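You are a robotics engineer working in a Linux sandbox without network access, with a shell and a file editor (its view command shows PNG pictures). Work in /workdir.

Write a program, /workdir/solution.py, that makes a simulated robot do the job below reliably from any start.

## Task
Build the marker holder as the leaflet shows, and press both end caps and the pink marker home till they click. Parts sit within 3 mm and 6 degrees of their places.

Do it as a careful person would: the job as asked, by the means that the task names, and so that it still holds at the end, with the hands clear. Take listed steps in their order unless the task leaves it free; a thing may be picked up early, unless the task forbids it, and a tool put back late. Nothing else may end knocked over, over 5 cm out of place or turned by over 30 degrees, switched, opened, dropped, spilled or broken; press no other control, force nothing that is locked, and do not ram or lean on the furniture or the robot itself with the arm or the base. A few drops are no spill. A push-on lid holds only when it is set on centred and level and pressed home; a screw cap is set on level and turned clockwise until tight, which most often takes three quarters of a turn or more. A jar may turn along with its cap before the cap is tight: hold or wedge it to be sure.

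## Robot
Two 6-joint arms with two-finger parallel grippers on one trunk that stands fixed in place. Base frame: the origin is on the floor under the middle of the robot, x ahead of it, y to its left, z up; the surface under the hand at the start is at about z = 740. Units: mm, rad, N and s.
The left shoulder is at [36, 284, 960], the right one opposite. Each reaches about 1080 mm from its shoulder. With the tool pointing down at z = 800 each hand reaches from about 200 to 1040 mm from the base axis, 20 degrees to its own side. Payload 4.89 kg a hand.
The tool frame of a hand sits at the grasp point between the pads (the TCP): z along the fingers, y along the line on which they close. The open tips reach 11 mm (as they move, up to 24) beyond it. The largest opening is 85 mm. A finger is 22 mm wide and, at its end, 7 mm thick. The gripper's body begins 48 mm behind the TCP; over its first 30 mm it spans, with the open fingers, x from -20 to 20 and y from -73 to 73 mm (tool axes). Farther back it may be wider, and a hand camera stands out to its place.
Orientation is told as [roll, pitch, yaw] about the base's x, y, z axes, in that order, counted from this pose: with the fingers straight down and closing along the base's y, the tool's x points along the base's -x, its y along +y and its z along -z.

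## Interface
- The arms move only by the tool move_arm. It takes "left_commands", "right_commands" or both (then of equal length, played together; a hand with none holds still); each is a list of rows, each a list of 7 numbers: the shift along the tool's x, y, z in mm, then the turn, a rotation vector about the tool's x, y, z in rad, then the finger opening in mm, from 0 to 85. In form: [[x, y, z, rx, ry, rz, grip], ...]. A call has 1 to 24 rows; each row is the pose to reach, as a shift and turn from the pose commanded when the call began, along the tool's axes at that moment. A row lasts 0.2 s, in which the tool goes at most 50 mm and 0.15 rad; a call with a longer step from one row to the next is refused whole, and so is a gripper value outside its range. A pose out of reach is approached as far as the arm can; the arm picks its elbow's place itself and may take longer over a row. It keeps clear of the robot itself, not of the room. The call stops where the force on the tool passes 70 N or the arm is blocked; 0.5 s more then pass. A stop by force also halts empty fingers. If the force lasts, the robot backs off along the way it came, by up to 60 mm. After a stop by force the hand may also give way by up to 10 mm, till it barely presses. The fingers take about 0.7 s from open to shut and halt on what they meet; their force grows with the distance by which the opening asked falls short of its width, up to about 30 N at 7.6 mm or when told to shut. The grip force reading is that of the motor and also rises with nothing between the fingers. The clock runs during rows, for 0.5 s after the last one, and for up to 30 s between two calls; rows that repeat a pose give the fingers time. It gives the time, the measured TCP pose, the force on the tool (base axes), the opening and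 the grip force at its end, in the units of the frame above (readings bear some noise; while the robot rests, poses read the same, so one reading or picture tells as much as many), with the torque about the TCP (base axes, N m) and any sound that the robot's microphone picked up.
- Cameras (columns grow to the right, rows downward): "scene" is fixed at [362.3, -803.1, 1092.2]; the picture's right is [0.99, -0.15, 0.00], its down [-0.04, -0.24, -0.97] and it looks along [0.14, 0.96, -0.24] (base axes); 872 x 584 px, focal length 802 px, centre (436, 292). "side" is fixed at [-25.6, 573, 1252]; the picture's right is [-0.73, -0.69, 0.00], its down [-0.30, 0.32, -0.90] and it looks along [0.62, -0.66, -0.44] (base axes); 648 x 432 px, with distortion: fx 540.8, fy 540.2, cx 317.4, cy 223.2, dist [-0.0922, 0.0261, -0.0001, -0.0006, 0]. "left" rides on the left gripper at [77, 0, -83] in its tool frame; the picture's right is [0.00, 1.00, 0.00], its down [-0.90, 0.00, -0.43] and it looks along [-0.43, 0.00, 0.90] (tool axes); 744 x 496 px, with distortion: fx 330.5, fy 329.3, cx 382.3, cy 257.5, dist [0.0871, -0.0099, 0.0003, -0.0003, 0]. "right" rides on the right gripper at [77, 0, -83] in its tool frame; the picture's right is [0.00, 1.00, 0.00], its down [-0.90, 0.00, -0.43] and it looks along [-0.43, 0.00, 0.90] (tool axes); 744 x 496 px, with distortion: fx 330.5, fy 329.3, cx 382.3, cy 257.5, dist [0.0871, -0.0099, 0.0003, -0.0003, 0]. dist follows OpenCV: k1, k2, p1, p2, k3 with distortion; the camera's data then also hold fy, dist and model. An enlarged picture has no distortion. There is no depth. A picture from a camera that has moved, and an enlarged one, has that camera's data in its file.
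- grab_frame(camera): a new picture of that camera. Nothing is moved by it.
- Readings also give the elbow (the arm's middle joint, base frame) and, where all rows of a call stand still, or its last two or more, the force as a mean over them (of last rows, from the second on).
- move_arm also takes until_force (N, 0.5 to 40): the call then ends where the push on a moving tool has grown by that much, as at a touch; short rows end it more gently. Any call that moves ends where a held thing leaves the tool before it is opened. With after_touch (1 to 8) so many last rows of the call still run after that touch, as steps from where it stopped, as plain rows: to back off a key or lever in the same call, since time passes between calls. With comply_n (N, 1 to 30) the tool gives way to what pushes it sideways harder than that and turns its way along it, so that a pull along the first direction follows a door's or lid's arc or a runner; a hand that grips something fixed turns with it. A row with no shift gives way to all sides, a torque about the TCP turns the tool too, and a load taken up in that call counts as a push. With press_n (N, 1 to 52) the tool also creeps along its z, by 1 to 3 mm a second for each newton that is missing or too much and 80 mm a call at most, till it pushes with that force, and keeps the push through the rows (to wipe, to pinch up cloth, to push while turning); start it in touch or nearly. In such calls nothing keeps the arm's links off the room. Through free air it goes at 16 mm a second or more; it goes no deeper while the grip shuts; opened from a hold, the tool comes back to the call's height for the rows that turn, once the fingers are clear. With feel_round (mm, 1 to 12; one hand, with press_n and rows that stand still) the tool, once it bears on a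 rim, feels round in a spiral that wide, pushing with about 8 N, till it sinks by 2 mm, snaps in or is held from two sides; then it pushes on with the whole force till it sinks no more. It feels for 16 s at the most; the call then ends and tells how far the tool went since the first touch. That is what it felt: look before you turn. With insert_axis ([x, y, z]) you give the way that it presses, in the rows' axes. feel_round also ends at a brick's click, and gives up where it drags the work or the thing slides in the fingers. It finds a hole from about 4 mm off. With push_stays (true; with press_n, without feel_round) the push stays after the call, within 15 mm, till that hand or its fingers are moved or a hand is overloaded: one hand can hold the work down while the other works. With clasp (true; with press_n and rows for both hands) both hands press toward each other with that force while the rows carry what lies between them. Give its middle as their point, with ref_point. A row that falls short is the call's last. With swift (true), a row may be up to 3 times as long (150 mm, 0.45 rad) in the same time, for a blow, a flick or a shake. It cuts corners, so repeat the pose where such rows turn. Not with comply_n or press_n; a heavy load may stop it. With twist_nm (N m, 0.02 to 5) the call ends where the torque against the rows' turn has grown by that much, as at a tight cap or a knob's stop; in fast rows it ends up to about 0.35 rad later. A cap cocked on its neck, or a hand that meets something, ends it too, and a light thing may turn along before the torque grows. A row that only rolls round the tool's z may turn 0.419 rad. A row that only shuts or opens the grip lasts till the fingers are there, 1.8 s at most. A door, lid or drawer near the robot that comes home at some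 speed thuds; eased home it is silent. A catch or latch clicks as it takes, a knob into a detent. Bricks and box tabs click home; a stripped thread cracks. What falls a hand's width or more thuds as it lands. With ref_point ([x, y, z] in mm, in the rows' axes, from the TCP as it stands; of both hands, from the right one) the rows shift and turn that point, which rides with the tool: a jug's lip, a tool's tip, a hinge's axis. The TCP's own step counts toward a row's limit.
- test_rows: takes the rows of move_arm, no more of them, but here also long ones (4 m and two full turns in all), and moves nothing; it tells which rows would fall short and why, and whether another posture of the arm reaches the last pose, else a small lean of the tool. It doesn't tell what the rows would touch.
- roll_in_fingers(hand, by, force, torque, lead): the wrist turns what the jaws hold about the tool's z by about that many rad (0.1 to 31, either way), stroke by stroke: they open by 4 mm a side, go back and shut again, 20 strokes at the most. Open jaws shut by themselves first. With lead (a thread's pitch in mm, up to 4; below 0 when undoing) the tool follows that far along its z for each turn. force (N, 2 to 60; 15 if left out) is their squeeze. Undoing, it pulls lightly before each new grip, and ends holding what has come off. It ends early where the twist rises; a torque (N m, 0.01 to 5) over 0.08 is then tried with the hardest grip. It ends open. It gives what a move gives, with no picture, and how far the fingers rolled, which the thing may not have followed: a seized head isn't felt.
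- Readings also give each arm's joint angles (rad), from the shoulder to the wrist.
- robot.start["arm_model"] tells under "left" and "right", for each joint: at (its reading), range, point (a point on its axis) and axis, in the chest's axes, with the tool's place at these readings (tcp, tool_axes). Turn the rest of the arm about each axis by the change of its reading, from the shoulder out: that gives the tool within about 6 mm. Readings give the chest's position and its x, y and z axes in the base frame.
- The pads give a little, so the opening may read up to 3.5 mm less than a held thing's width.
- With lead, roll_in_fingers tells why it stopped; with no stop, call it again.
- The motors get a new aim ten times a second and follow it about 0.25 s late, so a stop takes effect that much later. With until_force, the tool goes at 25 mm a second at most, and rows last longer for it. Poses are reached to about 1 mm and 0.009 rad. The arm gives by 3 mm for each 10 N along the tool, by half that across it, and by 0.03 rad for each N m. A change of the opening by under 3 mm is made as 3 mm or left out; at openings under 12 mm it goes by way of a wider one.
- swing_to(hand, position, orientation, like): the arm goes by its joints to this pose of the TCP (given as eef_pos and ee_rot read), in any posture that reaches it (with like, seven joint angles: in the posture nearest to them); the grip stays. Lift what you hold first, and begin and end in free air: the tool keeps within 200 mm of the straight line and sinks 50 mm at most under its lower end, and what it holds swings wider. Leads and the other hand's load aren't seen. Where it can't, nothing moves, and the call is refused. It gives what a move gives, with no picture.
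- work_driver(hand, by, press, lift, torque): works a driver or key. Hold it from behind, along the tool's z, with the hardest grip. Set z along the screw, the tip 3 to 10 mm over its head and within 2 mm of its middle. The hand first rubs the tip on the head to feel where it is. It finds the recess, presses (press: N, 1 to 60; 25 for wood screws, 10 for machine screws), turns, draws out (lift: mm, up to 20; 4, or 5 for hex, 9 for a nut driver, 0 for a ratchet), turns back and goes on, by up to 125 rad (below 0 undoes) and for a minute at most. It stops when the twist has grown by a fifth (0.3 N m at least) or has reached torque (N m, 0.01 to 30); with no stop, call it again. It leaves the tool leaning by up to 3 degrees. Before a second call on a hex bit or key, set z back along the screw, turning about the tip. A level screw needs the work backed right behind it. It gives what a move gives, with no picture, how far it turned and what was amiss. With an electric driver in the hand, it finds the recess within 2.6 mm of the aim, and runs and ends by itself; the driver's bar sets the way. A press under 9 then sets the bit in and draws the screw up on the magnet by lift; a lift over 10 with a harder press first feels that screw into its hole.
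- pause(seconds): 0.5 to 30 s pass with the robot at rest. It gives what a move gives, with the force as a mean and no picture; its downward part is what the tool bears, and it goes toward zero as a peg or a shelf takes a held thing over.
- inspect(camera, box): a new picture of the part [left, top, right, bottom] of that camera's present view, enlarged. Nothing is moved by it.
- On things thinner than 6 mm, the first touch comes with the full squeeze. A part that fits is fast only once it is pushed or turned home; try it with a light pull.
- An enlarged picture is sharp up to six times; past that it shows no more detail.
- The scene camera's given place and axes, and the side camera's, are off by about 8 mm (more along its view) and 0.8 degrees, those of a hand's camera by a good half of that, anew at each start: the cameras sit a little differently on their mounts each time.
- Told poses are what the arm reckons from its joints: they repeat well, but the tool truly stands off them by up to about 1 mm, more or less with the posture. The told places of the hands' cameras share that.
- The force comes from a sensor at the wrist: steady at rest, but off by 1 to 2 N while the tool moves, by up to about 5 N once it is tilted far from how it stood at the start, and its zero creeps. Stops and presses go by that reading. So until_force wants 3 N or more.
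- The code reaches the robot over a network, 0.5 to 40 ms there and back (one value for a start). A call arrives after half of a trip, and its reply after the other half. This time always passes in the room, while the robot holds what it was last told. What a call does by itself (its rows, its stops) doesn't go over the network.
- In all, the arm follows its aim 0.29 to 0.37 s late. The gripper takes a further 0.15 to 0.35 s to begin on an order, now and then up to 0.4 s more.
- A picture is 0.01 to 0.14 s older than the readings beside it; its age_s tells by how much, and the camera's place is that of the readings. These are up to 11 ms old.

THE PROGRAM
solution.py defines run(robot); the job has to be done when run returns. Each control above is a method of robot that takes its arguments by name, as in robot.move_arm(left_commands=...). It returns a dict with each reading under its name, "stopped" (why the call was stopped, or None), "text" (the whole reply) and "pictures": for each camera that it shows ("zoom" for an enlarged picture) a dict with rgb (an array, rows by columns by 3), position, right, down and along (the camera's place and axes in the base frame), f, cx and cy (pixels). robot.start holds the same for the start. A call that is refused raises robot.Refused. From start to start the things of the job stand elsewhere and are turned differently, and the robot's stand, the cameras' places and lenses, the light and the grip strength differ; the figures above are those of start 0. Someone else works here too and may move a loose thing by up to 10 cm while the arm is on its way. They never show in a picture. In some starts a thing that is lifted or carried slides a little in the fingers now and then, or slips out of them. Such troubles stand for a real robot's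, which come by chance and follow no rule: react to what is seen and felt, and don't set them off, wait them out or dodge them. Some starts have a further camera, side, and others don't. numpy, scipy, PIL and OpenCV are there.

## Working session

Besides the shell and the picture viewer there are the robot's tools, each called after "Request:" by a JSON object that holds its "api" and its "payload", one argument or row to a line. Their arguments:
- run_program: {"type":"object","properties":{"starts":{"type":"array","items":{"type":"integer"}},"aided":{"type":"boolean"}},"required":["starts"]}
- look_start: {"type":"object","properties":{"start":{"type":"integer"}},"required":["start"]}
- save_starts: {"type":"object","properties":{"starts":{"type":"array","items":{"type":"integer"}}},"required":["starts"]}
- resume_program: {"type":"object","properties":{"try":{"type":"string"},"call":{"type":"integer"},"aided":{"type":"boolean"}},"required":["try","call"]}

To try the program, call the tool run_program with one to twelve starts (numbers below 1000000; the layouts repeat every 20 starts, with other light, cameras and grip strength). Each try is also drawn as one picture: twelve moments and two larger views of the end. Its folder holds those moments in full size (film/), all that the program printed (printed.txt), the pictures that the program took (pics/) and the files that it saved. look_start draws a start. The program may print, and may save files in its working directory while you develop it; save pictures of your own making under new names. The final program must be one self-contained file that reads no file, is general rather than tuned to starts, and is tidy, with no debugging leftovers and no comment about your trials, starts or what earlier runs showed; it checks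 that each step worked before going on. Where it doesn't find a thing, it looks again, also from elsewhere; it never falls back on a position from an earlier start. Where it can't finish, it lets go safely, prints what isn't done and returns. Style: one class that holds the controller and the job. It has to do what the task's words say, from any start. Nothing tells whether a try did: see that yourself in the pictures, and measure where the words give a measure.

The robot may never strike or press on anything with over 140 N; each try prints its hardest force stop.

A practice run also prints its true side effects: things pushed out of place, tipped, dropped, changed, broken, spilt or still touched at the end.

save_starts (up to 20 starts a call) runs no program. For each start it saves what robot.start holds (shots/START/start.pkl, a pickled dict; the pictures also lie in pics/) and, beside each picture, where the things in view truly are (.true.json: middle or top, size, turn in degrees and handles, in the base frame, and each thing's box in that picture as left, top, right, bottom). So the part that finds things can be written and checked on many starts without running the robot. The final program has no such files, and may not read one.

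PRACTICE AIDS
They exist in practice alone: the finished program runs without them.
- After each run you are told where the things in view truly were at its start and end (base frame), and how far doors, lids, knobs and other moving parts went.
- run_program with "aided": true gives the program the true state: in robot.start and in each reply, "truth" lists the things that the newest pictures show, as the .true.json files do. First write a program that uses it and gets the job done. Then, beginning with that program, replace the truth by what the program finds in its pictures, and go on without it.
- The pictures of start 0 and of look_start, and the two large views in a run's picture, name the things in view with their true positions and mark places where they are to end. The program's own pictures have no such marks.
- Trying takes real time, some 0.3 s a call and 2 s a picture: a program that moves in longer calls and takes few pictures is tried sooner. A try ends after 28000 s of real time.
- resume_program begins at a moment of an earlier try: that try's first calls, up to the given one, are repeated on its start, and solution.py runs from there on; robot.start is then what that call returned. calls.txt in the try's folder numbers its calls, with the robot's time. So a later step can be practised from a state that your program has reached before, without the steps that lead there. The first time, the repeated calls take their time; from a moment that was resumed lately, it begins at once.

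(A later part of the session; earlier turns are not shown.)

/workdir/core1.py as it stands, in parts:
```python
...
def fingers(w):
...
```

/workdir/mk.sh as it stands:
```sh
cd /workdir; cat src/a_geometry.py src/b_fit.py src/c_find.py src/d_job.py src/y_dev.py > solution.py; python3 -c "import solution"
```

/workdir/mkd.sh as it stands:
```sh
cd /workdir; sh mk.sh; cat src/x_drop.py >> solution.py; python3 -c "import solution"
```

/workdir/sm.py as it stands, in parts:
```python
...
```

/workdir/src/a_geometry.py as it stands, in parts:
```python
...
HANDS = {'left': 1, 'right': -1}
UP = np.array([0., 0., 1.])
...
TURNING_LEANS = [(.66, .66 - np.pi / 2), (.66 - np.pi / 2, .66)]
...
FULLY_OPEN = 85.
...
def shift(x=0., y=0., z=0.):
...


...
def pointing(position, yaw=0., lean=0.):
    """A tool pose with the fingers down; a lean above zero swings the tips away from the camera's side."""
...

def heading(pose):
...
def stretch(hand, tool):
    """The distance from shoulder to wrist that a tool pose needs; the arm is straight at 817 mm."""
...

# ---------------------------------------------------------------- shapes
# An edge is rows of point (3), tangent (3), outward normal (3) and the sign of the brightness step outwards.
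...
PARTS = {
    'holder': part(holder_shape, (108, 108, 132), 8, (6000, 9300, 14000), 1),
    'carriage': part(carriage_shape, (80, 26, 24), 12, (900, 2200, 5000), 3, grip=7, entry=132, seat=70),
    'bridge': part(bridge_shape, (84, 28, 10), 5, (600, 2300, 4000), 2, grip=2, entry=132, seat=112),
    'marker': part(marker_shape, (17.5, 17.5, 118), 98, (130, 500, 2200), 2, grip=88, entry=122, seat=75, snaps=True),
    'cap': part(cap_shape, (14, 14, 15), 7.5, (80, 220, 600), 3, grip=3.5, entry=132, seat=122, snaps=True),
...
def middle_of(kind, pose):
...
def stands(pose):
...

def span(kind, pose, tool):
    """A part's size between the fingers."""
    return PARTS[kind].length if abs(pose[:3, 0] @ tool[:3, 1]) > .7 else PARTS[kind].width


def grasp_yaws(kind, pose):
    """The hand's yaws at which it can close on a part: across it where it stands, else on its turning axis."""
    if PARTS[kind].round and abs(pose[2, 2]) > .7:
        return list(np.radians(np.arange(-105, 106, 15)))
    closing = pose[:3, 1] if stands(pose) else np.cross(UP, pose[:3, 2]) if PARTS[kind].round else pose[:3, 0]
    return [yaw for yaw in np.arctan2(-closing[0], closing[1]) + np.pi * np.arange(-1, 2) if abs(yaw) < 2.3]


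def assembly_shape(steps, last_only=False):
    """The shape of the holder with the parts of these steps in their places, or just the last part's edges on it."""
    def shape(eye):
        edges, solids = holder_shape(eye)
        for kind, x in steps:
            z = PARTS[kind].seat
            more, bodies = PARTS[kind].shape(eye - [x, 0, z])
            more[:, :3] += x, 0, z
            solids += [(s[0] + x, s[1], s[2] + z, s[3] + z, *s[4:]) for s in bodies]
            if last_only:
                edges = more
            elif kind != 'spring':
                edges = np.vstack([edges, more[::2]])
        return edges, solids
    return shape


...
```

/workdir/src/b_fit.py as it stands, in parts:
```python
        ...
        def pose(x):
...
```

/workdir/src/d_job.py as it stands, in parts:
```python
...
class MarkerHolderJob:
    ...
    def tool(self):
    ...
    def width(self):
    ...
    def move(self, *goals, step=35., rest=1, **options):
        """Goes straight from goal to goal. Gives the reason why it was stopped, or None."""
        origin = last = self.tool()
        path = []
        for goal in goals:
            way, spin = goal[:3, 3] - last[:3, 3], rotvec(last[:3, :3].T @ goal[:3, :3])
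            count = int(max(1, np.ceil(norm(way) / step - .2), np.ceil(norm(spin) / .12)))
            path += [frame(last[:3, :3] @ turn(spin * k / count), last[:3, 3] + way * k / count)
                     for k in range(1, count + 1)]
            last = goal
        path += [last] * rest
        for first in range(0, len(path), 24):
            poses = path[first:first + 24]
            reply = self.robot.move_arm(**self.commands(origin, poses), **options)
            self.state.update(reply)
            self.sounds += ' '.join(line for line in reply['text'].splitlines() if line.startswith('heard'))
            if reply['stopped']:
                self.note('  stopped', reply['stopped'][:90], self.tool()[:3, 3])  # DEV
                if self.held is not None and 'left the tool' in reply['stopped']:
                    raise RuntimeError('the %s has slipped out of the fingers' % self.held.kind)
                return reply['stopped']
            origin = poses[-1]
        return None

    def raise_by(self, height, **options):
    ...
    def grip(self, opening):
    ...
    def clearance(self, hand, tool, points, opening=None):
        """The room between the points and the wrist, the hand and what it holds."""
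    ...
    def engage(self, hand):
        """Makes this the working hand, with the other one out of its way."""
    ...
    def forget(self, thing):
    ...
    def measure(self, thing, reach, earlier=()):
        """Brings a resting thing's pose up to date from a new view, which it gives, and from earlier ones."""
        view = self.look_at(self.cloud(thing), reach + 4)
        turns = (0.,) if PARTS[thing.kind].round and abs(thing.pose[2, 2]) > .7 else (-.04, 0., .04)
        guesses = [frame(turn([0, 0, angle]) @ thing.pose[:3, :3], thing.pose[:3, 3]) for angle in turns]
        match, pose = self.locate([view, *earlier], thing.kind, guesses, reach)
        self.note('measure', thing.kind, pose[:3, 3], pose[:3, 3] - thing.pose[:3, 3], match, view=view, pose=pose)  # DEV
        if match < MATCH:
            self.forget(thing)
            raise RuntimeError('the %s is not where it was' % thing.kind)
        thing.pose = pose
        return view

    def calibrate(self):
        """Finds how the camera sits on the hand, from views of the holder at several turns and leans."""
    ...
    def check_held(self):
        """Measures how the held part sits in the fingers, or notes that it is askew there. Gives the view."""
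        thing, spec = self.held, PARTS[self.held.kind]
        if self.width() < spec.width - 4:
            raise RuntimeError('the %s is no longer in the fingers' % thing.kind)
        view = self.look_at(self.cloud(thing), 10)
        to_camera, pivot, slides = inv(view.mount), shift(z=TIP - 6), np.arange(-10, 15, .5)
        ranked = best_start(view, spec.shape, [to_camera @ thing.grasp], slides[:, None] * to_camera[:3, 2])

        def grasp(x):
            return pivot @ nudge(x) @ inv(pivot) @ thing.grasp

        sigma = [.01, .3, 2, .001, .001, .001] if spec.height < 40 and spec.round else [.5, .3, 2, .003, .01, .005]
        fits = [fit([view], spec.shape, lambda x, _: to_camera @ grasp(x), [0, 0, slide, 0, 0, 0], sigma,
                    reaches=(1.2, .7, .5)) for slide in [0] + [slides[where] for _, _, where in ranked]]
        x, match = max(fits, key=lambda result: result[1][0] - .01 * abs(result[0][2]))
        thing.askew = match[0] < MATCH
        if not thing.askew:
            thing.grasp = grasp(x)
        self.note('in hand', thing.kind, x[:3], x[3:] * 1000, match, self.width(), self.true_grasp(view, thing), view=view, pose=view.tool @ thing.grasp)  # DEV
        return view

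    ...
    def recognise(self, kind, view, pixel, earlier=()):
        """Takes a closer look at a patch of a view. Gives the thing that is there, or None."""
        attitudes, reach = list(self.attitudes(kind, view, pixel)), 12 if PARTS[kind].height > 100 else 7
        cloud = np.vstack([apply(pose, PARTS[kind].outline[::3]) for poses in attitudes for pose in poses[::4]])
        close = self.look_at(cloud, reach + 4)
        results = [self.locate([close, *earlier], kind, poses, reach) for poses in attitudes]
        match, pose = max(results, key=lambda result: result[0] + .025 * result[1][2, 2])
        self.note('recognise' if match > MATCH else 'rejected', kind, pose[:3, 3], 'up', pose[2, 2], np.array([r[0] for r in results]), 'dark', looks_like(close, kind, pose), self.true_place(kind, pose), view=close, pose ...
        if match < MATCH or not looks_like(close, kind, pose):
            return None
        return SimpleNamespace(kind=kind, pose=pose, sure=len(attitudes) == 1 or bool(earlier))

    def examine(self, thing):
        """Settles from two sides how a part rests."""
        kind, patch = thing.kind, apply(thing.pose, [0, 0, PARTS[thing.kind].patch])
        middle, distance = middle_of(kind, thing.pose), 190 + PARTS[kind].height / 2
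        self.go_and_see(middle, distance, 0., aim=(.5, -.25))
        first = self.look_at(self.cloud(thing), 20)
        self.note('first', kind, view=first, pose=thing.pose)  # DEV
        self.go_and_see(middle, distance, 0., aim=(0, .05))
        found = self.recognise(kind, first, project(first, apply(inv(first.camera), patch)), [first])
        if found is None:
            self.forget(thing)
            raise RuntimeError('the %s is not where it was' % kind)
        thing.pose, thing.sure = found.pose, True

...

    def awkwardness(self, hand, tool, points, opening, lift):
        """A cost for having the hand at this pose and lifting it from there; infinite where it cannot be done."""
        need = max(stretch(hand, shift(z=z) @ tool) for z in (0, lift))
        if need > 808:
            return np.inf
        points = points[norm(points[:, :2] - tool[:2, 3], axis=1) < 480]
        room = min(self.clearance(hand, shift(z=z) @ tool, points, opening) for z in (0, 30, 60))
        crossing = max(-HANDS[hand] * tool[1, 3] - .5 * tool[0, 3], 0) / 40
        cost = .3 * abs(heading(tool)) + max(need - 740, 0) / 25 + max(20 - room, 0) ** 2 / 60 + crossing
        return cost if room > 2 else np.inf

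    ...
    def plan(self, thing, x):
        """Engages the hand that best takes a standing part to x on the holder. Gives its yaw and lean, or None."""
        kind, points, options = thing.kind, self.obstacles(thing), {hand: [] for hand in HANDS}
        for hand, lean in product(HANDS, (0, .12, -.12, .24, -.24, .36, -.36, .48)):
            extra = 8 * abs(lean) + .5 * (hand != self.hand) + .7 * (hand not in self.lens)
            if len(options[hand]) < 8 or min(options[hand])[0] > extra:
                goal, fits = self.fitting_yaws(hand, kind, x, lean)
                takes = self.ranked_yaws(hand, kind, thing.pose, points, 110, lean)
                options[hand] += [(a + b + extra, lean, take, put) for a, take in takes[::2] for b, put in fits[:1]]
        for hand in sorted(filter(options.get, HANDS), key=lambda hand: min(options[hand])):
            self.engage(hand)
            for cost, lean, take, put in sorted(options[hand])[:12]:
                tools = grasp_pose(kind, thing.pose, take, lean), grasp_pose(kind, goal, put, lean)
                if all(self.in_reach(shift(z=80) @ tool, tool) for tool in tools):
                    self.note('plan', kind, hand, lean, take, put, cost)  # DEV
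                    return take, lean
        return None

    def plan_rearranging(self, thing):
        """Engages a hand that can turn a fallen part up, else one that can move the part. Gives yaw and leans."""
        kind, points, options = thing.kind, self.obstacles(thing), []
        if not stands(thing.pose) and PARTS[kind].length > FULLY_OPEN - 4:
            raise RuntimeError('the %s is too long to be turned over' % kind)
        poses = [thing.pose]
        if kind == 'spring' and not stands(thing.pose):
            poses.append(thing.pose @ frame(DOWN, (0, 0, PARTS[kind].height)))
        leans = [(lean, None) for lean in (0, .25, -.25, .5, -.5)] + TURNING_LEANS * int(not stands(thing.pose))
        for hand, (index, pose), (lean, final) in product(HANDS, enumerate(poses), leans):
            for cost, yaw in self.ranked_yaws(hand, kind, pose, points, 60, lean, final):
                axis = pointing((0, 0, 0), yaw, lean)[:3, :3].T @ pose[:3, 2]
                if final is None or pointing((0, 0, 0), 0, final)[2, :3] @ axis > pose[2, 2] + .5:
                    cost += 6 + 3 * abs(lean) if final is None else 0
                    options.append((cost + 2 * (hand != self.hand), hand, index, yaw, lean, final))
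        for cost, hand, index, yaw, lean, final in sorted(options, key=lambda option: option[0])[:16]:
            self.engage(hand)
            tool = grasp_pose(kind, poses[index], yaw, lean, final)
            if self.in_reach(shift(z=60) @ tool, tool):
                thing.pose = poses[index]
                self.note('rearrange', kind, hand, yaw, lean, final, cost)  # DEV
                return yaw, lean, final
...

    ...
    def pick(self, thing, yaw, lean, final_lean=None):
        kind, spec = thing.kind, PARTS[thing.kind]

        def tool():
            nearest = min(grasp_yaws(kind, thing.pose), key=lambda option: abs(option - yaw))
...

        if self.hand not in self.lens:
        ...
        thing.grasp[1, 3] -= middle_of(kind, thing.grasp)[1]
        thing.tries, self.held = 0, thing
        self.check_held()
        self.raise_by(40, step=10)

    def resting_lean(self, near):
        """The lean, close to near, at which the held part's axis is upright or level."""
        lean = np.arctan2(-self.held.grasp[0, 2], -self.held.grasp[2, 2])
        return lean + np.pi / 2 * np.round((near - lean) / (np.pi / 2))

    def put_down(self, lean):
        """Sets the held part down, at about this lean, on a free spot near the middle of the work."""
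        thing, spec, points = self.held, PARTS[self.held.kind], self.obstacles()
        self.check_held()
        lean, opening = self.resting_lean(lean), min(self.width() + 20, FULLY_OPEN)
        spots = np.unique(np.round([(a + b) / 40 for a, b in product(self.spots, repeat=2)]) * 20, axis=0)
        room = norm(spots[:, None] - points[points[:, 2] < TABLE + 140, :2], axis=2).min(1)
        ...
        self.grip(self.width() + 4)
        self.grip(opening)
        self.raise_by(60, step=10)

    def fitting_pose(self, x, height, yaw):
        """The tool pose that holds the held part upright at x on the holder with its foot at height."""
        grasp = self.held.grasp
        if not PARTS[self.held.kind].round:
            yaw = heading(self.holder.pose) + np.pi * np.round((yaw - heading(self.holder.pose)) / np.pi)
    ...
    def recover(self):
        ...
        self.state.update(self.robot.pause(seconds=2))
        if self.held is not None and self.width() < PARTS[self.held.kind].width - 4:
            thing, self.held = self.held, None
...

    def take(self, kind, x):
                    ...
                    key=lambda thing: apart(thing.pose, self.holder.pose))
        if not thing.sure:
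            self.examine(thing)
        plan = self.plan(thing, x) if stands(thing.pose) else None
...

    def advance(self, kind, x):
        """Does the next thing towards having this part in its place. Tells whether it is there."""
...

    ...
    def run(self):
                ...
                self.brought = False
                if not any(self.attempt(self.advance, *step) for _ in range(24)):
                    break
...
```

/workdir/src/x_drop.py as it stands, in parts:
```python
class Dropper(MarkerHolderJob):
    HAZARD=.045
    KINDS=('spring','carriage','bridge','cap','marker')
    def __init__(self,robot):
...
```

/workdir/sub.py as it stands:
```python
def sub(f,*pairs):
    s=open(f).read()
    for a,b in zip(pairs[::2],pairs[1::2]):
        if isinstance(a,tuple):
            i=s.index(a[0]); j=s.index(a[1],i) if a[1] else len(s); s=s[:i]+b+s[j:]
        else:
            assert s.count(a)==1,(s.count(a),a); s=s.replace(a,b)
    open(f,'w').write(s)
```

```bash
cd /workdir; python3 - <<'E'
from sub import sub
sub('src/a_geometry.py',
('def span(','def assembly_shape'),'''def span(kind, pose, tool):
    """A part's size between the fingers."""
    spec = PARTS[kind]
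    return (spec.length, spec.width, spec.height)[np.abs(tool[:3, 1] @ pose[:3, :3]).argmax()]


def turnable(kind):
    """Whether the fingers open wide enough to take a fallen part on the axis about which it has to be turned."""
    return PARTS[kind].length < FULLY_OPEN - 4


def grasp_yaws(kind, pose):
    """The hand's yaws at which it can close on a part: across it where it stands, else on its turning axis."""
    if PARTS[kind].round and abs(pose[2, 2]) > .7:
        return list(np.radians(np.arange(-105, 106, 15)))
    if PARTS[kind].round:
        closing = np.cross(UP, pose[:3, 2])
    else:
        closing = pose[:3, 1 if stands(pose) else 0 if turnable(kind) else 2]
    return [yaw for yaw in np.arctan2(-closing[0], closing[1]) + np.pi * np.arange(-1, 2) if abs(yaw) < 2.3]


''')
sub('src/d_job.py',
"        if self.width() < spec.width - 4:\n","        if self.width() < thing.span - 4:\n",
"self.width() < PARTS[self.held.kind].width - 4:","self.width() < self.held.span - 4:",
"sure=len(attitudes) == 1 or bool(earlier))","sure=len(attitudes) == 1, failed=[])",
'''        middle, distance = middle_of(kind, thing.pose), 190 + PARTS[kind].height / 2
''','''        middle, distance = middle_of(kind, thing.pose), 190 + PARTS[kind].height / 2
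        self.engage(min(HANDS, key=lambda hand: strain(hand, pointing(middle + 100 * UP)) + self.reluctance(thing, hand)))
        if self.hand not in self.lens:
            self.calibrate()
''',
'''    def awkwardness(self''','''    def reluctance(self, thing, hand, yaw=None):
        """A cost for changing hands, and for doing again what has failed with this thing."""
        again = [2 + 3 * (yaw is not None and abs(yaw - other) < .5) for used, other in thing.failed if used == hand]
        return .5 * (hand != self.hand) + .7 * (hand not in self.lens) + sum(again)

    def awkwardness(self''',
("        need = max(stretch(hand, shift(z=z)","        return cost if room"),'''        if max(stretch(hand, shift(z=z) @ tool) for z in (0, lift)) > 808:
            return np.inf
        points = points[norm(points[:, :2] - tool[:2, 3], axis=1) < 480]
        room = min(self.clearance(hand, shift(z=z) @ tool, points, opening) for z in (0, 30, 60))
        cost = max(strain(hand, shift(z=z) @ tool) for z in (0, lift)) + max(20 - room, 0) ** 2 / 60
''',
"            extra = 8 * abs(lean) + .5 * (hand != self.hand) + .7 * (hand not in self.lens)\n            if len(options[hand]) < 8 or min(options[hand])[0] > extra:",
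"            if len(options[hand]) < 8 or min(options[hand])[0] > 8 * abs(lean) + self.reluctance(thing, hand):",
"                options[hand] += [(a + b + extra, lean, take, put) for a, take in takes[::2] for b, put in fits[:1]]",
"                options[hand] += [(a + b + 8 * abs(lean) + self.reluctance(thing, hand, take), lean, take, put)\n                                  for a, take in takes for b, put in fits[:1]]",
'''        if not stands(thing.pose) and PARTS[kind].length > FULLY_OPEN - 4:
            raise RuntimeError('the %s is too long to be turned over' % kind)
''','',
"+ TURNING_LEANS * int(not stands(thing.pose))","\n        leans += TURNING_LEANS * int(turnable(kind) and not stands(thing.pose))",
"(0, .25, -.25, .5, -.5)] \n","(0, .25, -.25, .5, -.5)]\n",
"cost + 2 * (hand != self.hand), hand","cost + self.reluctance(thing, hand, yaw), hand",
("        kind, spec = thing.kind, PARTS[thing.kind]\n\n        def tool","        def tool():"),"        kind = thing.kind\n\n",
"        thing.tries, self.held = 0, thing\n","        thing.span, thing.tries, thing.failed, self.held = width, 0, [], thing\n",
'''        lean = np.arctan2(-self.held.grasp[0, 2], -self.held.grasp[2, 2])
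''','''        axis = self.held.grasp[:3, 1 if self.by_faces() else 2]
        lean = np.arctan2(-axis[0], -axis[2])
''',
'''    def resting_lean(self''','''    def by_faces(self):
        return abs(self.held.grasp[1, 2]) > .7

    def resting_lean(self''',
'''        """Sets the held part down, at about this lean, on a free spot near the middle of the work."""''',
'''        """Sets the held part down, at about this lean, on a free spot; one that is on edge is then laid flat."""''',
"        lean, opening = self.resting_lean(lean), min(self.width() + 20, FULLY_OPEN)\n",
"        lean, on_edge = self.resting_lean(lean), self.by_faces()\n        opening = min(self.width() + (40 if on_edge else 20), FULLY_OPEN)\n",
"        self.grip(opening)\n        self.raise_by(60, step=10)\n",'''        self.grip(opening)
        if on_edge:
            self.raise_by(.6 * spec.width, step=6)
            self.move(self.tool() @ shift(y=20 + .5 * spec.width), step=3)
            thing.pose = shift(*.7 * spec.width * self.tool()[:3, 1]) @ thing.pose
        self.raise_by(60, step=10)
''',
("        if not thing.sure:\n","    def advance("),'''        yaw = 0.
        try:
            if not thing.sure:
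                self.examine(thing)
            plan = self.plan(thing, x) if stands(thing.pose) else None
            yaw, lean, final_lean = self.plan_rearranging(thing) if plan is None else (*plan, None)
            self.pick(thing, yaw, lean, final_lean)
        except RuntimeError:
            thing.failed.append((self.hand, yaw))
            if len(thing.failed) > 2:
                self.forget(thing)
            raise
        if plan is None:
            self.put_down(lean if final_lean is None else final_lean)

''',
"for _ in range(24)):","for _ in range(36)):")
sub('src/a_geometry.py',
'''# ---------------------------------------------------------------- shapes''','''def strain(hand, tool):
    """A cost for a turned wrist, a nearly straight arm and reaching across the trunk."""
    crossing = max(-HANDS[hand] * tool[1, 3] - .5 * tool[0, 3], 0)
    return .3 * abs(heading(tool)) + max(stretch(hand, tool) - 740, 0) / 25 + crossing / 40


# ---------------------------------------------------------------- shapes''')
sub('src/x_drop.py',"HAZARD=.045","HAZARD=.06","KINDS=('spring','carriage','bridge','cap','marker')","KINDS=('bridge','cap','marker')")
E
sh mkd.sh; grep -n "def plan_rearranging" -A26 src/d_job.py
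```

```text
479:    def plan_rearranging(self, thing):
480-        """Engages a hand that can turn a fallen part up, else one that can move the part. Gives yaw and leans."""
481-        kind, points, options = thing.kind, self.obstacles(thing), []
482-        poses = [thing.pose]
483-        if kind == 'spring' and not stands(thing.pose):
484-            poses.append(thing.pose @ frame(DOWN, (0, 0, PARTS[kind].height)))
485-        leans = [(lean, None) for lean in (0, .25, -.25, .5, -.5)]
486-        leans += TURNING_LEANS * int(turnable(kind) and not stands(thing.pose))
487-        for hand, (index, pose), (lean, final) in product(HANDS, enumerate(poses), leans):
488-            for cost, yaw in self.ranked_yaws(hand, kind, pose, points, 60, lean, final):
489-                axis = pointing((0, 0, 0), yaw, lean)[:3, :3].T @ pose[:3, 2]
490-                if final is None or pointing((0, 0, 0), 0, final)[2, :3] @ axis > pose[2, 2] + .5:
491-                    cost += 6 + 3 * abs(lean) if final is None else 0
492-                    options.append((cost + self.reluctance(thing, hand, yaw), hand, index, yaw, lean, final))
493-        for cost, hand, index, yaw, lean, final in sorted(options, key=lambda option: option[0])[:16]:
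494-            self.engage(hand)
495-            tool = grasp_pose(kind, poses[index], yaw, lean, final)
496-            if self.in_reach(shift(z=60) @ tool, tool):
497-                thing.pose = poses[index]
498-                self.note('rearrange', kind, hand, yaw, lean, final, cost)  # DEV
499-                return yaw, lean, final
500-        raise RuntimeError('no hand can take the %s' % kind)
501-
502-    # ---- handling the parts
503-
504-    def pick(self, thing, yaw, lean, final_lean=None):
505-        kind = thing.kind
```

Request:
{"api": "run_program", "payload": {
  "starts": [116,119,100,117],
  "aided": true
}}

```text
start 116: the program ran to its end; ended at 340 s after 369 calls; force stops 0; side effects: none; picture: runs/018_start116/film.png
truly, at the start (base frame, mm): holder base middle [387.0, -7.0, 806.0], turned 172.0 degrees; coil spring middle [486.0, 135.0, 758.0], turned 132.0 degrees; coil spring middle [380.0, 131.0, 758.0], turned 14.0 degrees; blue carriage middle [498.0, -122.0, 752.0], turned -77.0 degrees; red bridge middle [316.0, -124.0, 745.0], turned 24.0 degrees; end cap middle [240.0, -16.0, 747.0], turned -10.0 degrees; end cap middle [246.0, -72.0, 747.0], turned 94.0 degrees; pink marker middle [369.0, 187.0, 808.0], turned -100.0 degrees; holder leaflet middle [712.0, -76.0, 873.0], turned -77.0 degrees; sensor amplifier middle [498.0, -385.0, 748.0], turned -10.0 degrees; brown mailer left lid wing middle [493.0, -486.0, 741.0], turned to 0.0 degrees (shut 90.0, open 0.0); peg board middle [378.0, 236.0, 757.0], turned -100.0 degrees; brown mailer left inner wall middle [344.0, -408.0, 741.0], turned to -0.0 degrees (shut 90.0, open 0.0); scrap tray middle [468.0, 450.0, 754.0], turned -90.0 degrees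; brown mailer left back ear middle [417.0, -482.0, 741.0], turned to 0.0 degrees (shut 90.0, open 0.0)
truly, at the end (base frame, mm): holder base middle [387.0, -7.0, 806.0], turned 172.0 degrees; coil spring middle [357.0, -2.0, 792.0], turned 141.0 degrees; coil spring middle [417.0, -12.0, 792.0], turned 28.0 degrees; blue carriage middle [388.0, -7.0, 822.0], turned -8.0 degrees; red bridge middle [387.0, -7.0, 857.0], turned -8.0 degrees; end cap middle [417.0, -11.0, 870.0], turned -9.0 degrees; end cap middle [358.0, -3.0, 870.0], turned 94.0 degrees; pink marker middle [388.0, -7.0, 874.0], turned -107.0 degrees; pinion middle [348.0, 510.0, 755.0], turned -90.0 degrees; brown mailer left back ear middle [417.0, -482.0, 741.0], turned to 0.0 degrees (shut 90.0, open 0.0); brown mailer left outer wall middle [344.0, -470.0, 741.0], turned to -0.0 degrees (shut 90.0, open 0.0); brown mailer middle [344.0, -580.0, 741.0], turned -90.0 degrees; brown mailer back wall middle [419.0, -580.0, 741.0], turned to -0.0 degrees (shut 90.0, open 0.0); brown mailer left wall top middle [344.0, -439.0, 741.0], turned to -0.0 degrees (shut 90.0, open 0.0); scrap tray middle [468.0, 450.0, 754.0], turned -90.0 degrees; gripper body middle [437.0, 650.0, 770.0], turned -90.0 degrees
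truly, parts that move: brown mailer left lid wing turns from 90 (shut) to 0 (open) degrees: 0 at the start, 0 to 0 on the way, 0 at the end; brown mailer left inner wall turns from 90 (shut) to 0 (open) degrees: -0 at the start, -0 to -0 on the way, -0 at the end; brown mailer left back ear turns from 90 (shut) to 0 (open) degrees: 0 at the start, 0 to 0 on the way, 0 at the end; brown mailer left outer wall turns from 90 (shut) to 0 (open) degrees: -0 at the start, -0 to -0 on the way, -0 at the end; brown mailer back wall turns from 90 (shut) to 0 (open) degrees: -0 at the start, -0 to -0 on the way, -0 at the end; brown mailer lid turns from 90 (shut) to 0 (open) degrees: -0 at the start, -0 to -0 on the way, -0 at the end; brown mailer left wall top turns from 90 (shut) to 0 (open) degrees: -0 at the start, -0 to -0 on the way, -0 at the end; brown mailer left front ear turns from 90 (shut) to 0 (open) degrees: -0 at the start, -0 to -0 on the way, -0 at the end
The marker holder is built.

start 119: the program ran to its end; ended at 424 s after 424 calls; force stops 0; side effects: none; picture: runs/018_start119/film.png
truly, at the start (base frame, mm): holder base middle [376.0, 93.0, 806.0], turned -22.0 degrees; coil spring middle [480.0, 291.0, 758.0], turned 168.0 degrees; coil spring middle [570.0, 45.0, 758.0], turned 14.0 degrees; blue carriage middle [398.0, 237.0, 752.0], turned 145.0 degrees; red bridge middle [419.0, -43.0, 745.0], turned -159.0 degrees; end cap middle [578.0, 10.0, 747.0], turned 76.0 degrees; end cap middle [545.0, -153.0, 747.0], turned 63.0 degrees; pink marker middle [533.0, 101.0, 808.0], turned -77.0 degrees; sensor amplifier middle [548.0, -385.0, 748.0], turned -10.0 degrees; holder leaflet middle [753.0, -105.0, 873.0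], turned -86.0 degrees; mailer leaflet middle [797.0, -580.0, 873.0], turned -90.0 degrees; brown mailer left lid wing middle [543.0, -486.0, 741.0], turned to 0.0 degrees (shut 90.0, open 0.0); brown mailer tuck flap middle [614.0, -580.0, 741.0], turned to -0.0 degrees (shut 90.0, open 0.0); brown mailer lid middle [543.0, -580.0, 741.0], turned to -0.0 degrees (shut 90.0, open 0.0); scrap tray middle [518.0, 450.0, 754.0], turned -90.0 degrees; peg board middle [522.0, 149.0, 757.0], turned -77.0 degrees
truly, at the end (base frame, mm): holder base middle [376.0, 93.0, 806.0], turned -22.0 degrees; coil spring middle [348.0, 104.0, 792.0], turned 176.0 degrees; coil spring middle [404.0, 82.0, 792.0], turned 113.0 degrees; blue carriage middle [376.0, 93.0, 822.0], turned 158.0 degrees; red bridge middle [376.0, 93.0, 857.0], turned 158.0 degrees; end cap middle [404.0, 81.0, 870.0], turned 74.0 degrees; end cap middle [348.0, 104.0, 870.0], turned 68.0 degrees; pink marker middle [376.0, 93.0, 874.0], turned -77.0 degrees; pinion middle [398.0, 510.0, 755.0], turned -90.0 degrees; brown mailer left outer wall middle [394.0, -470.0, 741.0], turned to -0.0 degrees (shut 90.0, open 0.0); brown mailer middle [394.0, -580.0, 741.0], turned -90.0 degrees; brown mailer left front ear middle [321.0, -482.0, 741.0], turned to -0.0 degrees (shut 90.0, open 0.0); brown mailer left wall top middle [394.0, -439.0, 741.0], turned to -0.0 degrees (shut 90.0, open 0.0); brown mailer front wall middle [319.0, -580.0, 741.0], turned to 0.0 degrees (shut 90.0, open 0.0); brown mailer left back ear middle [467.0, -482.0, 741.0], turned to 0.0 degrees (shut 90.0, open 0.0); brown mailer back wall middle [469.0, -580.0, 741.0], turned to -0.0 degrees (shut 90.0, open 0.0)
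truly, parts that move: brown mailer left lid wing turns from 90 (shut) to 0 (open) degrees: 0 at the start, 0 to 0 on the way, 0 at the end; brown mailer tuck flap turns from 90 (shut) to 0 (open) degrees: -0 at the start, -0 to -0 on the way, -0 at the end; brown mailer lid turns from 90 (shut) to 0 (open) degrees: -0 at the start, -0 to -0 on the way, -0 at the end; brown mailer front wall turns from 90 (shut) to 0 (open) degrees: 0 at the start, 0 to 0 on the way, 0 at the end; brown mailer right front ear turns from 90 (shut) to 0 (open) degrees: -0 at the start, -0 to -0 on the way, -0 at the end; brown mailer right lid wing turns from 90 (shut) to 0 (open) degrees: 0 at the start, 0 to 0 on the way, 0 at the end; brown mailer right inner wall turns from 90 (shut) to 0 (open) degrees: -0 at the start, -0 to -0 on the way, -0 at the end; brown mailer left outer wall turns from 90 (shut) to 0 (open) degrees: -0 at the start, -0 to -0 on the way, -0 at the end
The marker holder is built.

start 100: the program ran to its end; ended at 1503 s after 1509 calls; force stops 0; side effects: none; picture: runs/018_start100/film.png
truly, at the start (base frame, mm): holder base middle [550.0, -17.0, 806.0], turned 113.0 degrees; coil spring middle [454.0, 73.0, 758.0], turned 29.0 degrees; coil spring middle [390.0, 106.0, 758.0], turned 61.0 degrees; blue carriage middle [488.0, 246.0, 752.0], turned -96.0 degrees; red bridge middle [603.0, -180.0, 745.0], turned -6.0 degrees; end cap middle [370.0, 62.0, 747.0], turned -16.0 degrees; end cap middle [569.0, -120.0, 747.0], turned 96.0 degrees; pink marker middle [590.0, 113.0, 808.0], turned -103.0 degrees; sensor amplifier middle [598.0, -335.0, 748.0], turned -10.0 degrees; brown mailer left lid wing middle [593.0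, -436.0, 741.0], turned to 0.0 degrees (shut 90.0, open 0.0); peg board middle [601.0, 161.0, 757.0], turned -103.0 degrees; brown mailer left back ear middle [517.0, -432.0, 741.0], turned to 0.0 degrees (shut 90.0, open 0.0); brown mailer left inner wall middle [444.0, -358.0, 741.0], turned to -0.0 degrees (shut 90.0, open 0.0); brown mailer left wall top middle [444.0, -389.0, 741.0], turned to -0.0 degrees (shut 90.0, open 0.0); brown mailer left outer wall middle [444.0, -420.0, 741.0], turned to -0.0 degrees (shut 90.0, open 0.0); brown mailer lid middle [593.0, -530.0, 741.0], turned to -0.0 degrees (shut 90.0, open 0.0)
truly, at the end (base frame, mm): holder base middle [550.0, -17.0, 806.0], turned 113.0 degrees; coil spring middle [562.0, -44.0, 792.0], turned 11.0 degrees; coil spring middle [539.0, 11.0, 792.0], turned 39.0 degrees; blue carriage middle [550.0, -17.0, 822.0], turned 113.0 degrees; red bridge middle [550.0, -17.0, 857.0], turned -67.0 degrees; end cap middle [539.0, 11.0, 870.0], turned -14.0 degrees; end cap middle [562.0, -44.0, 870.0], turned 126.0 degrees; pink marker middle [596.0, -17.0, 813.0], turned -95.0 degrees; brown mailer front wall middle [370.0, -530.0, 741.0], turned to 0.0 degrees (shut 90.0, open 0.0); pinion middle [448.0, 560.0, 755.0], turned -90.0 degrees; brown mailer middle [444.0, -530.0, 741.0], turned -90.0 degrees; brown mailer left front ear middle [371.0, -432.0, 741.0], turned to -0.0 degrees (shut 90.0, open 0.0); brown mailer right front ear middle [371.0, -628.0, 741.0], turned to -0.0 degrees (shut 90.0, open 0.0); brown mailer left outer wall middle [444.0, -420.0, 741.0], turned to -0.0 degrees (shut 90.0, open 0.0); brown mailer right outer wall middle [444.0, -640.0, 741.0], turned to -0.0 degrees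 (shut 90.0, open 0.0); brown mailer back wall middle [519.0, -530.0, 741.0], turned to -0.0 degrees (shut 90.0, open 0.0)
truly, parts that move: brown mailer left lid wing turns from 90 (shut) to 0 (open) degrees: 0 at the start, 0 to 0 on the way, 0 at the end; brown mailer left back ear turns from 90 (shut) to 0 (open) degrees: 0 at the start, 0 to 0 on the way, 0 at the end; brown mailer left inner wall turns from 90 (shut) to 0 (open) degrees: -0 at the start, -0 to -0 on the way, -0 at the end; brown mailer left wall top turns from 90 (shut) to 0 (open) degrees: -0 at the start, -0 to -0 on the way, -0 at the end; brown mailer left outer wall turns from 90 (shut) to 0 (open) degrees: -0 at the start, -0 to -0 on the way, -0 at the end; brown mailer lid turns from 90 (shut) to 0 (open) degrees: -0 at the start, -0 to -0 on the way, -0 at the end; brown mailer right outer wall turns from 90 (shut) to 0 (open) degrees: -0 at the start, -0 to -0 on the way, -0 at the end; brown mailer back wall turns from 90 (shut) to 0 (open) degrees: -0 at the start, -0 to -0 on the way, -0 at the end
Not fitted: marker

start 117: the program ran to its end; ended at 505 s after 498 calls; force stops 0; side effects: none; picture: runs/018_start117/film.png
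truly, at the start (base frame, mm): holder base middle [805.0, 4.0, 806.0], turned -96.0 degrees; coil spring middle [733.0, 125.0, 758.0], turned 86.0 degrees; coil spring middle [892.0, 145.0, 758.0], turned -99.0 degrees; blue carriage middle [645.0, 152.0, 752.0], turned 71.0 degrees; red bridge middle [737.0, -177.0, 745.0], turned -82.0 degrees; end cap middle [785.0, 112.0, 747.0], turned 98.0 degrees; end cap middle [674.0, -170.0, 747.0], turned 27.0 degrees; pink marker middle [837.0, 232.0, 808.0], turned -112.0 degrees; brown mailer left inner wall middle [694.0, -358.0, 741.0], turned to -0.0 degrees (shut 90.0, open 0.0); brown mailer left front ear middle [621.0, -432.0, 741.0], turned to -0.0 degrees (shut 90.0, open 0.0); brown mailer left wall top middle [694.0, -389.0, 741.0], turned to -0.0 degrees (shut 90.0, open 0.0); peg board middle [855.0, 277.0, 757.0], turned -112.0 degrees; brown mailer left outer wall middle [694.0, -420.0, 741.0], turned to -0.0 degrees (shut 90.0, open 0.0)
truly, at the end (base frame, mm): holder base middle [805.0, 4.0, 806.0], turned -96.0 degrees; coil spring middle [808.0, 34.0, 792.0], turned 130.0 degrees; coil spring middle [802.0, -25.0, 792.0], turned -172.0 degrees; blue carriage middle [805.0, 4.0, 822.0], turned 84.0 degrees; red bridge middle [805.0, 4.0, 857.0], turned -96.0 degrees; end cap middle [808.0, 34.0, 870.0], turned 111.0 degrees; end cap middle [802.0, -25.0, 870.0], turned 28.0 degrees; pink marker middle [805.0, 4.0, 874.0], turned -111.0 degrees; brown mailer front wall middle [619.0, -530.0, 741.0], turned to 0.0 degrees (shut 90.0, open 0.0); brown mailer left front ear middle [621.0, -432.0, 741.0], turned to -0.0 degrees (shut 90.0, open 0.0); brown mailer right front ear middle [621.0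, -628.0, 741.0], turned to -0.0 degrees (shut 90.0, open 0.0)
truly, parts that move: brown mailer left inner wall turns from 90 (shut) to 0 (open) degrees: -0 at the start, -0 to -0 on the way, -0 at the end; brown mailer left front ear turns from 90 (shut) to 0 (open) degrees: -0 at the start, -0 to -0 on the way, -0 at the end; brown mailer left wall top turns from 90 (shut) to 0 (open) degrees: -0 at the start, -0 to -0 on the way, -0 at the end; brown mailer left outer wall turns from 90 (shut) to 0 (open) degrees: -0 at the start, -0 to -0 on the way, -0 at the end; brown mailer front wall turns from 90 (shut) to 0 (open) degrees: 0 at the start, 0 to 0 on the way, 0 at the end; brown mailer right front ear turns from 90 (shut) to 0 (open) degrees: -0 at the start, -0 to -0 on the way, -0 at the end; brown mailer left back ear turns from 90 (shut) to 0 (open) degrees: 0 at the start, 0 to 0 on the way, 0 at the end; brown mailer left lid wing turns from 90 (shut) to 0 (open) degrees: 0 at the start, 0 to 0 on the way, 0 at the end
The marker holder is built.
```

```bash
cd /workdir; wc -l src/*; python3 sm.py 018 | awk '/^==/{n=0} n++<22' | sed 's/has slipped out of the fingers/SLIP/; s/is not where it was/GONE/; s/base \[[^|]*|//' | cut -c1-190
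```

```text
  305 src/a_geometry.py
  153 src/b_fit.py
  127 src/c_find.py
  754 src/d_job.py
   37 src/x_drop.py
   27 src/x_exp.py
   35 src/y_dev.py
   35 src/z_aided.py
 1473 total
== 018_start100 1503 END 6  | hands lllllllllll | low measure [0.48, 0.49, 0.49] | sits [0.9, 0.93, 0.96, 0.07, 0.96, 0.92, 0.91, 0.06, 0.14]
    56 recognise marker [589.75 114.77 748.99] up 1.0 [0.55 0.52] dark True TRUE-mine [0. -2. 0.] tilt 0 #22
    200 FAIL the bridge SLIP [599.77 -168.7 924.12] 
    202  truth  bridge [604 -181 745] yaw -6 tilt 0 
    290 FAIL the cap SLIP [370.38 62.94 797.47] 
    292  truth  cap [370 63 747] yaw -16 tilt 0 | cap [562 -44 870] yaw 126 tilt 0 
    318 FAIL the cap SLIP [370.14 64.53 806.35] 
    321  truth  cap [370 64 747] yaw -14 tilt 0 | cap [562 -44 870] yaw 126 tilt 0 
    385 FAIL the marker SLIP [593.09 47.85 1009.5] 
    388  truth  marker [589 113 808] yaw -92 tilt 0 
    429 FAIL the marker SLIP [596.24 -16.25 1008.63] 
    431  truth  marker [596 -17 813] yaw -95 tilt 0 
    439 recognise marker [600.46 -16.26 740.05] up 1.0 [0.53 0.22] dark True TRUE-mine [-4. -1. 14.] tilt 0 #129
    446 FAIL the marker GONE [559.49 -15.6 935.19] 
    455 recognise marker [600.08 -16.14 740.05] up 1.0 [0.55 0.24] dark True TRUE-mine [-4. -1. 14.] tilt 0 #133
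    462 FAIL the marker GONE [557.87 -16.75 935.19] 
    471 recognise marker [599.92 -16.15 740.04] up 1.0 [0.54 0.23] dark True TRUE-mine [-4. -1. 14.] tilt 0 #137
    478 FAIL the marker GONE [558.63 -16.65 935.51] 
    488 recognise marker [600.14 -16.1 740.04] up 1.0 [0.52 0.24] dark True TRUE-mine [-4. -1. 14.] tilt 0 #141
    493 recognise marker [597.19 -9.94 739.99] up 1.0 [0.59 0.25] dark True TRUE-mine [-1. -7. 14.] tilt 0 #143
    504 recognise marker [603.79 -25.83 740.03] up 1.0 [0.43 0.29] dark True TRUE-mine [-8. 9. 14.] tilt 0 #147
    512 FAIL the marker GONE [562.72 -25.93 935.83] 
== 018_start116 340 END 7  | hands llllllll | low measure [0.6, 0.63, 0.66] | sits [0.91, 0.88, 0.98, 0.99, 0.93, 0.92, 0.17, 0.84]
    56 recognise cap [384.78 127.15 739.99] up 1.0 [0.56] dark False TRUE-mine [-145. -143. -0.] tilt 0 #23
    273 FAIL the marker SLIP [367.76 186.18 1009.78] 
    275  truth  marker [369 187 808] yaw -104 tilt 0 
    315 FAIL the marker SLIP [385.01 -8.28 986.18] 
    318  truth  marker [387 -7 875] yaw -107 tilt 0 
== 018_start117 505 END 7  | hands lllrrlrlll | low measure [0.56, 0.57, 0.57] | sits [0.85, 0.82, 0.96, 0.05, 0.98, 0.88, 0.87, 0.78]
    25 recognise holder [812.01 5.98 740.3] up 1.0 [0.48] dark True TRUE-mine [-7. -2. -0.] tilt 0 #11
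    58 recognise spring [730.15 126.31 740.02] up 1.0 [0.56] dark True TRUE-mine [3. -1. -0.] tilt 0 #23
    239 FAIL the bridge SLIP [751.39 -128.95 923.11] 
    242  truth  bridge [747 -146 745] yaw -59 tilt 0 
    382 recognise marker [835.9 232.9 748.93] up 1.0 [0.59 0.11 0.1 0.15] dark True TRUE-mine [1. -1. 0.] tilt 0 #117
    401 FAIL the marker SLIP [829.7 232.84 892.] 
    403  truth  marker [837 232 808] yaw -111 tilt 0 
    418 recognise marker [835.59 232.88 748.88] up 1.0 [0.58 0.1 0.07 0.15] dark True TRUE-mine [1. -1. 0.] tilt 0 #125
    436 FAIL the marker SLIP [829.36 232.6 892.68] 
    439  truth  marker [836 232 808] yaw -111 tilt 0 
    453 recognise marker [835.44 232.93 748.93] up 1.0 [0.57 0.15 0.08 0.16] dark True TRUE-mine [1. -1. 0.] tilt 0 #133
== 018_start119 424 END 7  | hands lllllllll | low measure [0.65, 0.67, 0.7] | sits [0.85, 0.92, 0.97, 0.98, 0.88, 0.05, 0.93, 0.77]
    9 recognise holder [380.78 99.76 728.83] up 1.0 [0.89] dark True TRUE-mine [-5. -7. 11.] tilt 0 #3
    258 lower 0 123.38 [-1.5, -1.1, -2.0] 
    282 FAIL the cap SLIP [527.09 -127.63 923.8] 
    285  truth  cap [404 81 870] yaw 74 tilt 0 | cap [546 -153 747] yaw 60 tilt 0 
    316 FAIL the cap SLIP [546.98 -152.99 807.38] 
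    319  truth  cap [404 81 870] yaw 74 tilt 0 | cap [547 -155 747] yaw 65 tilt 0 
    356 lower 0 131.65 [-1.4, 0.1, 0.4] 
    364 lower 1.2 123.45 [0.1, -1.4, -3.0] 
```

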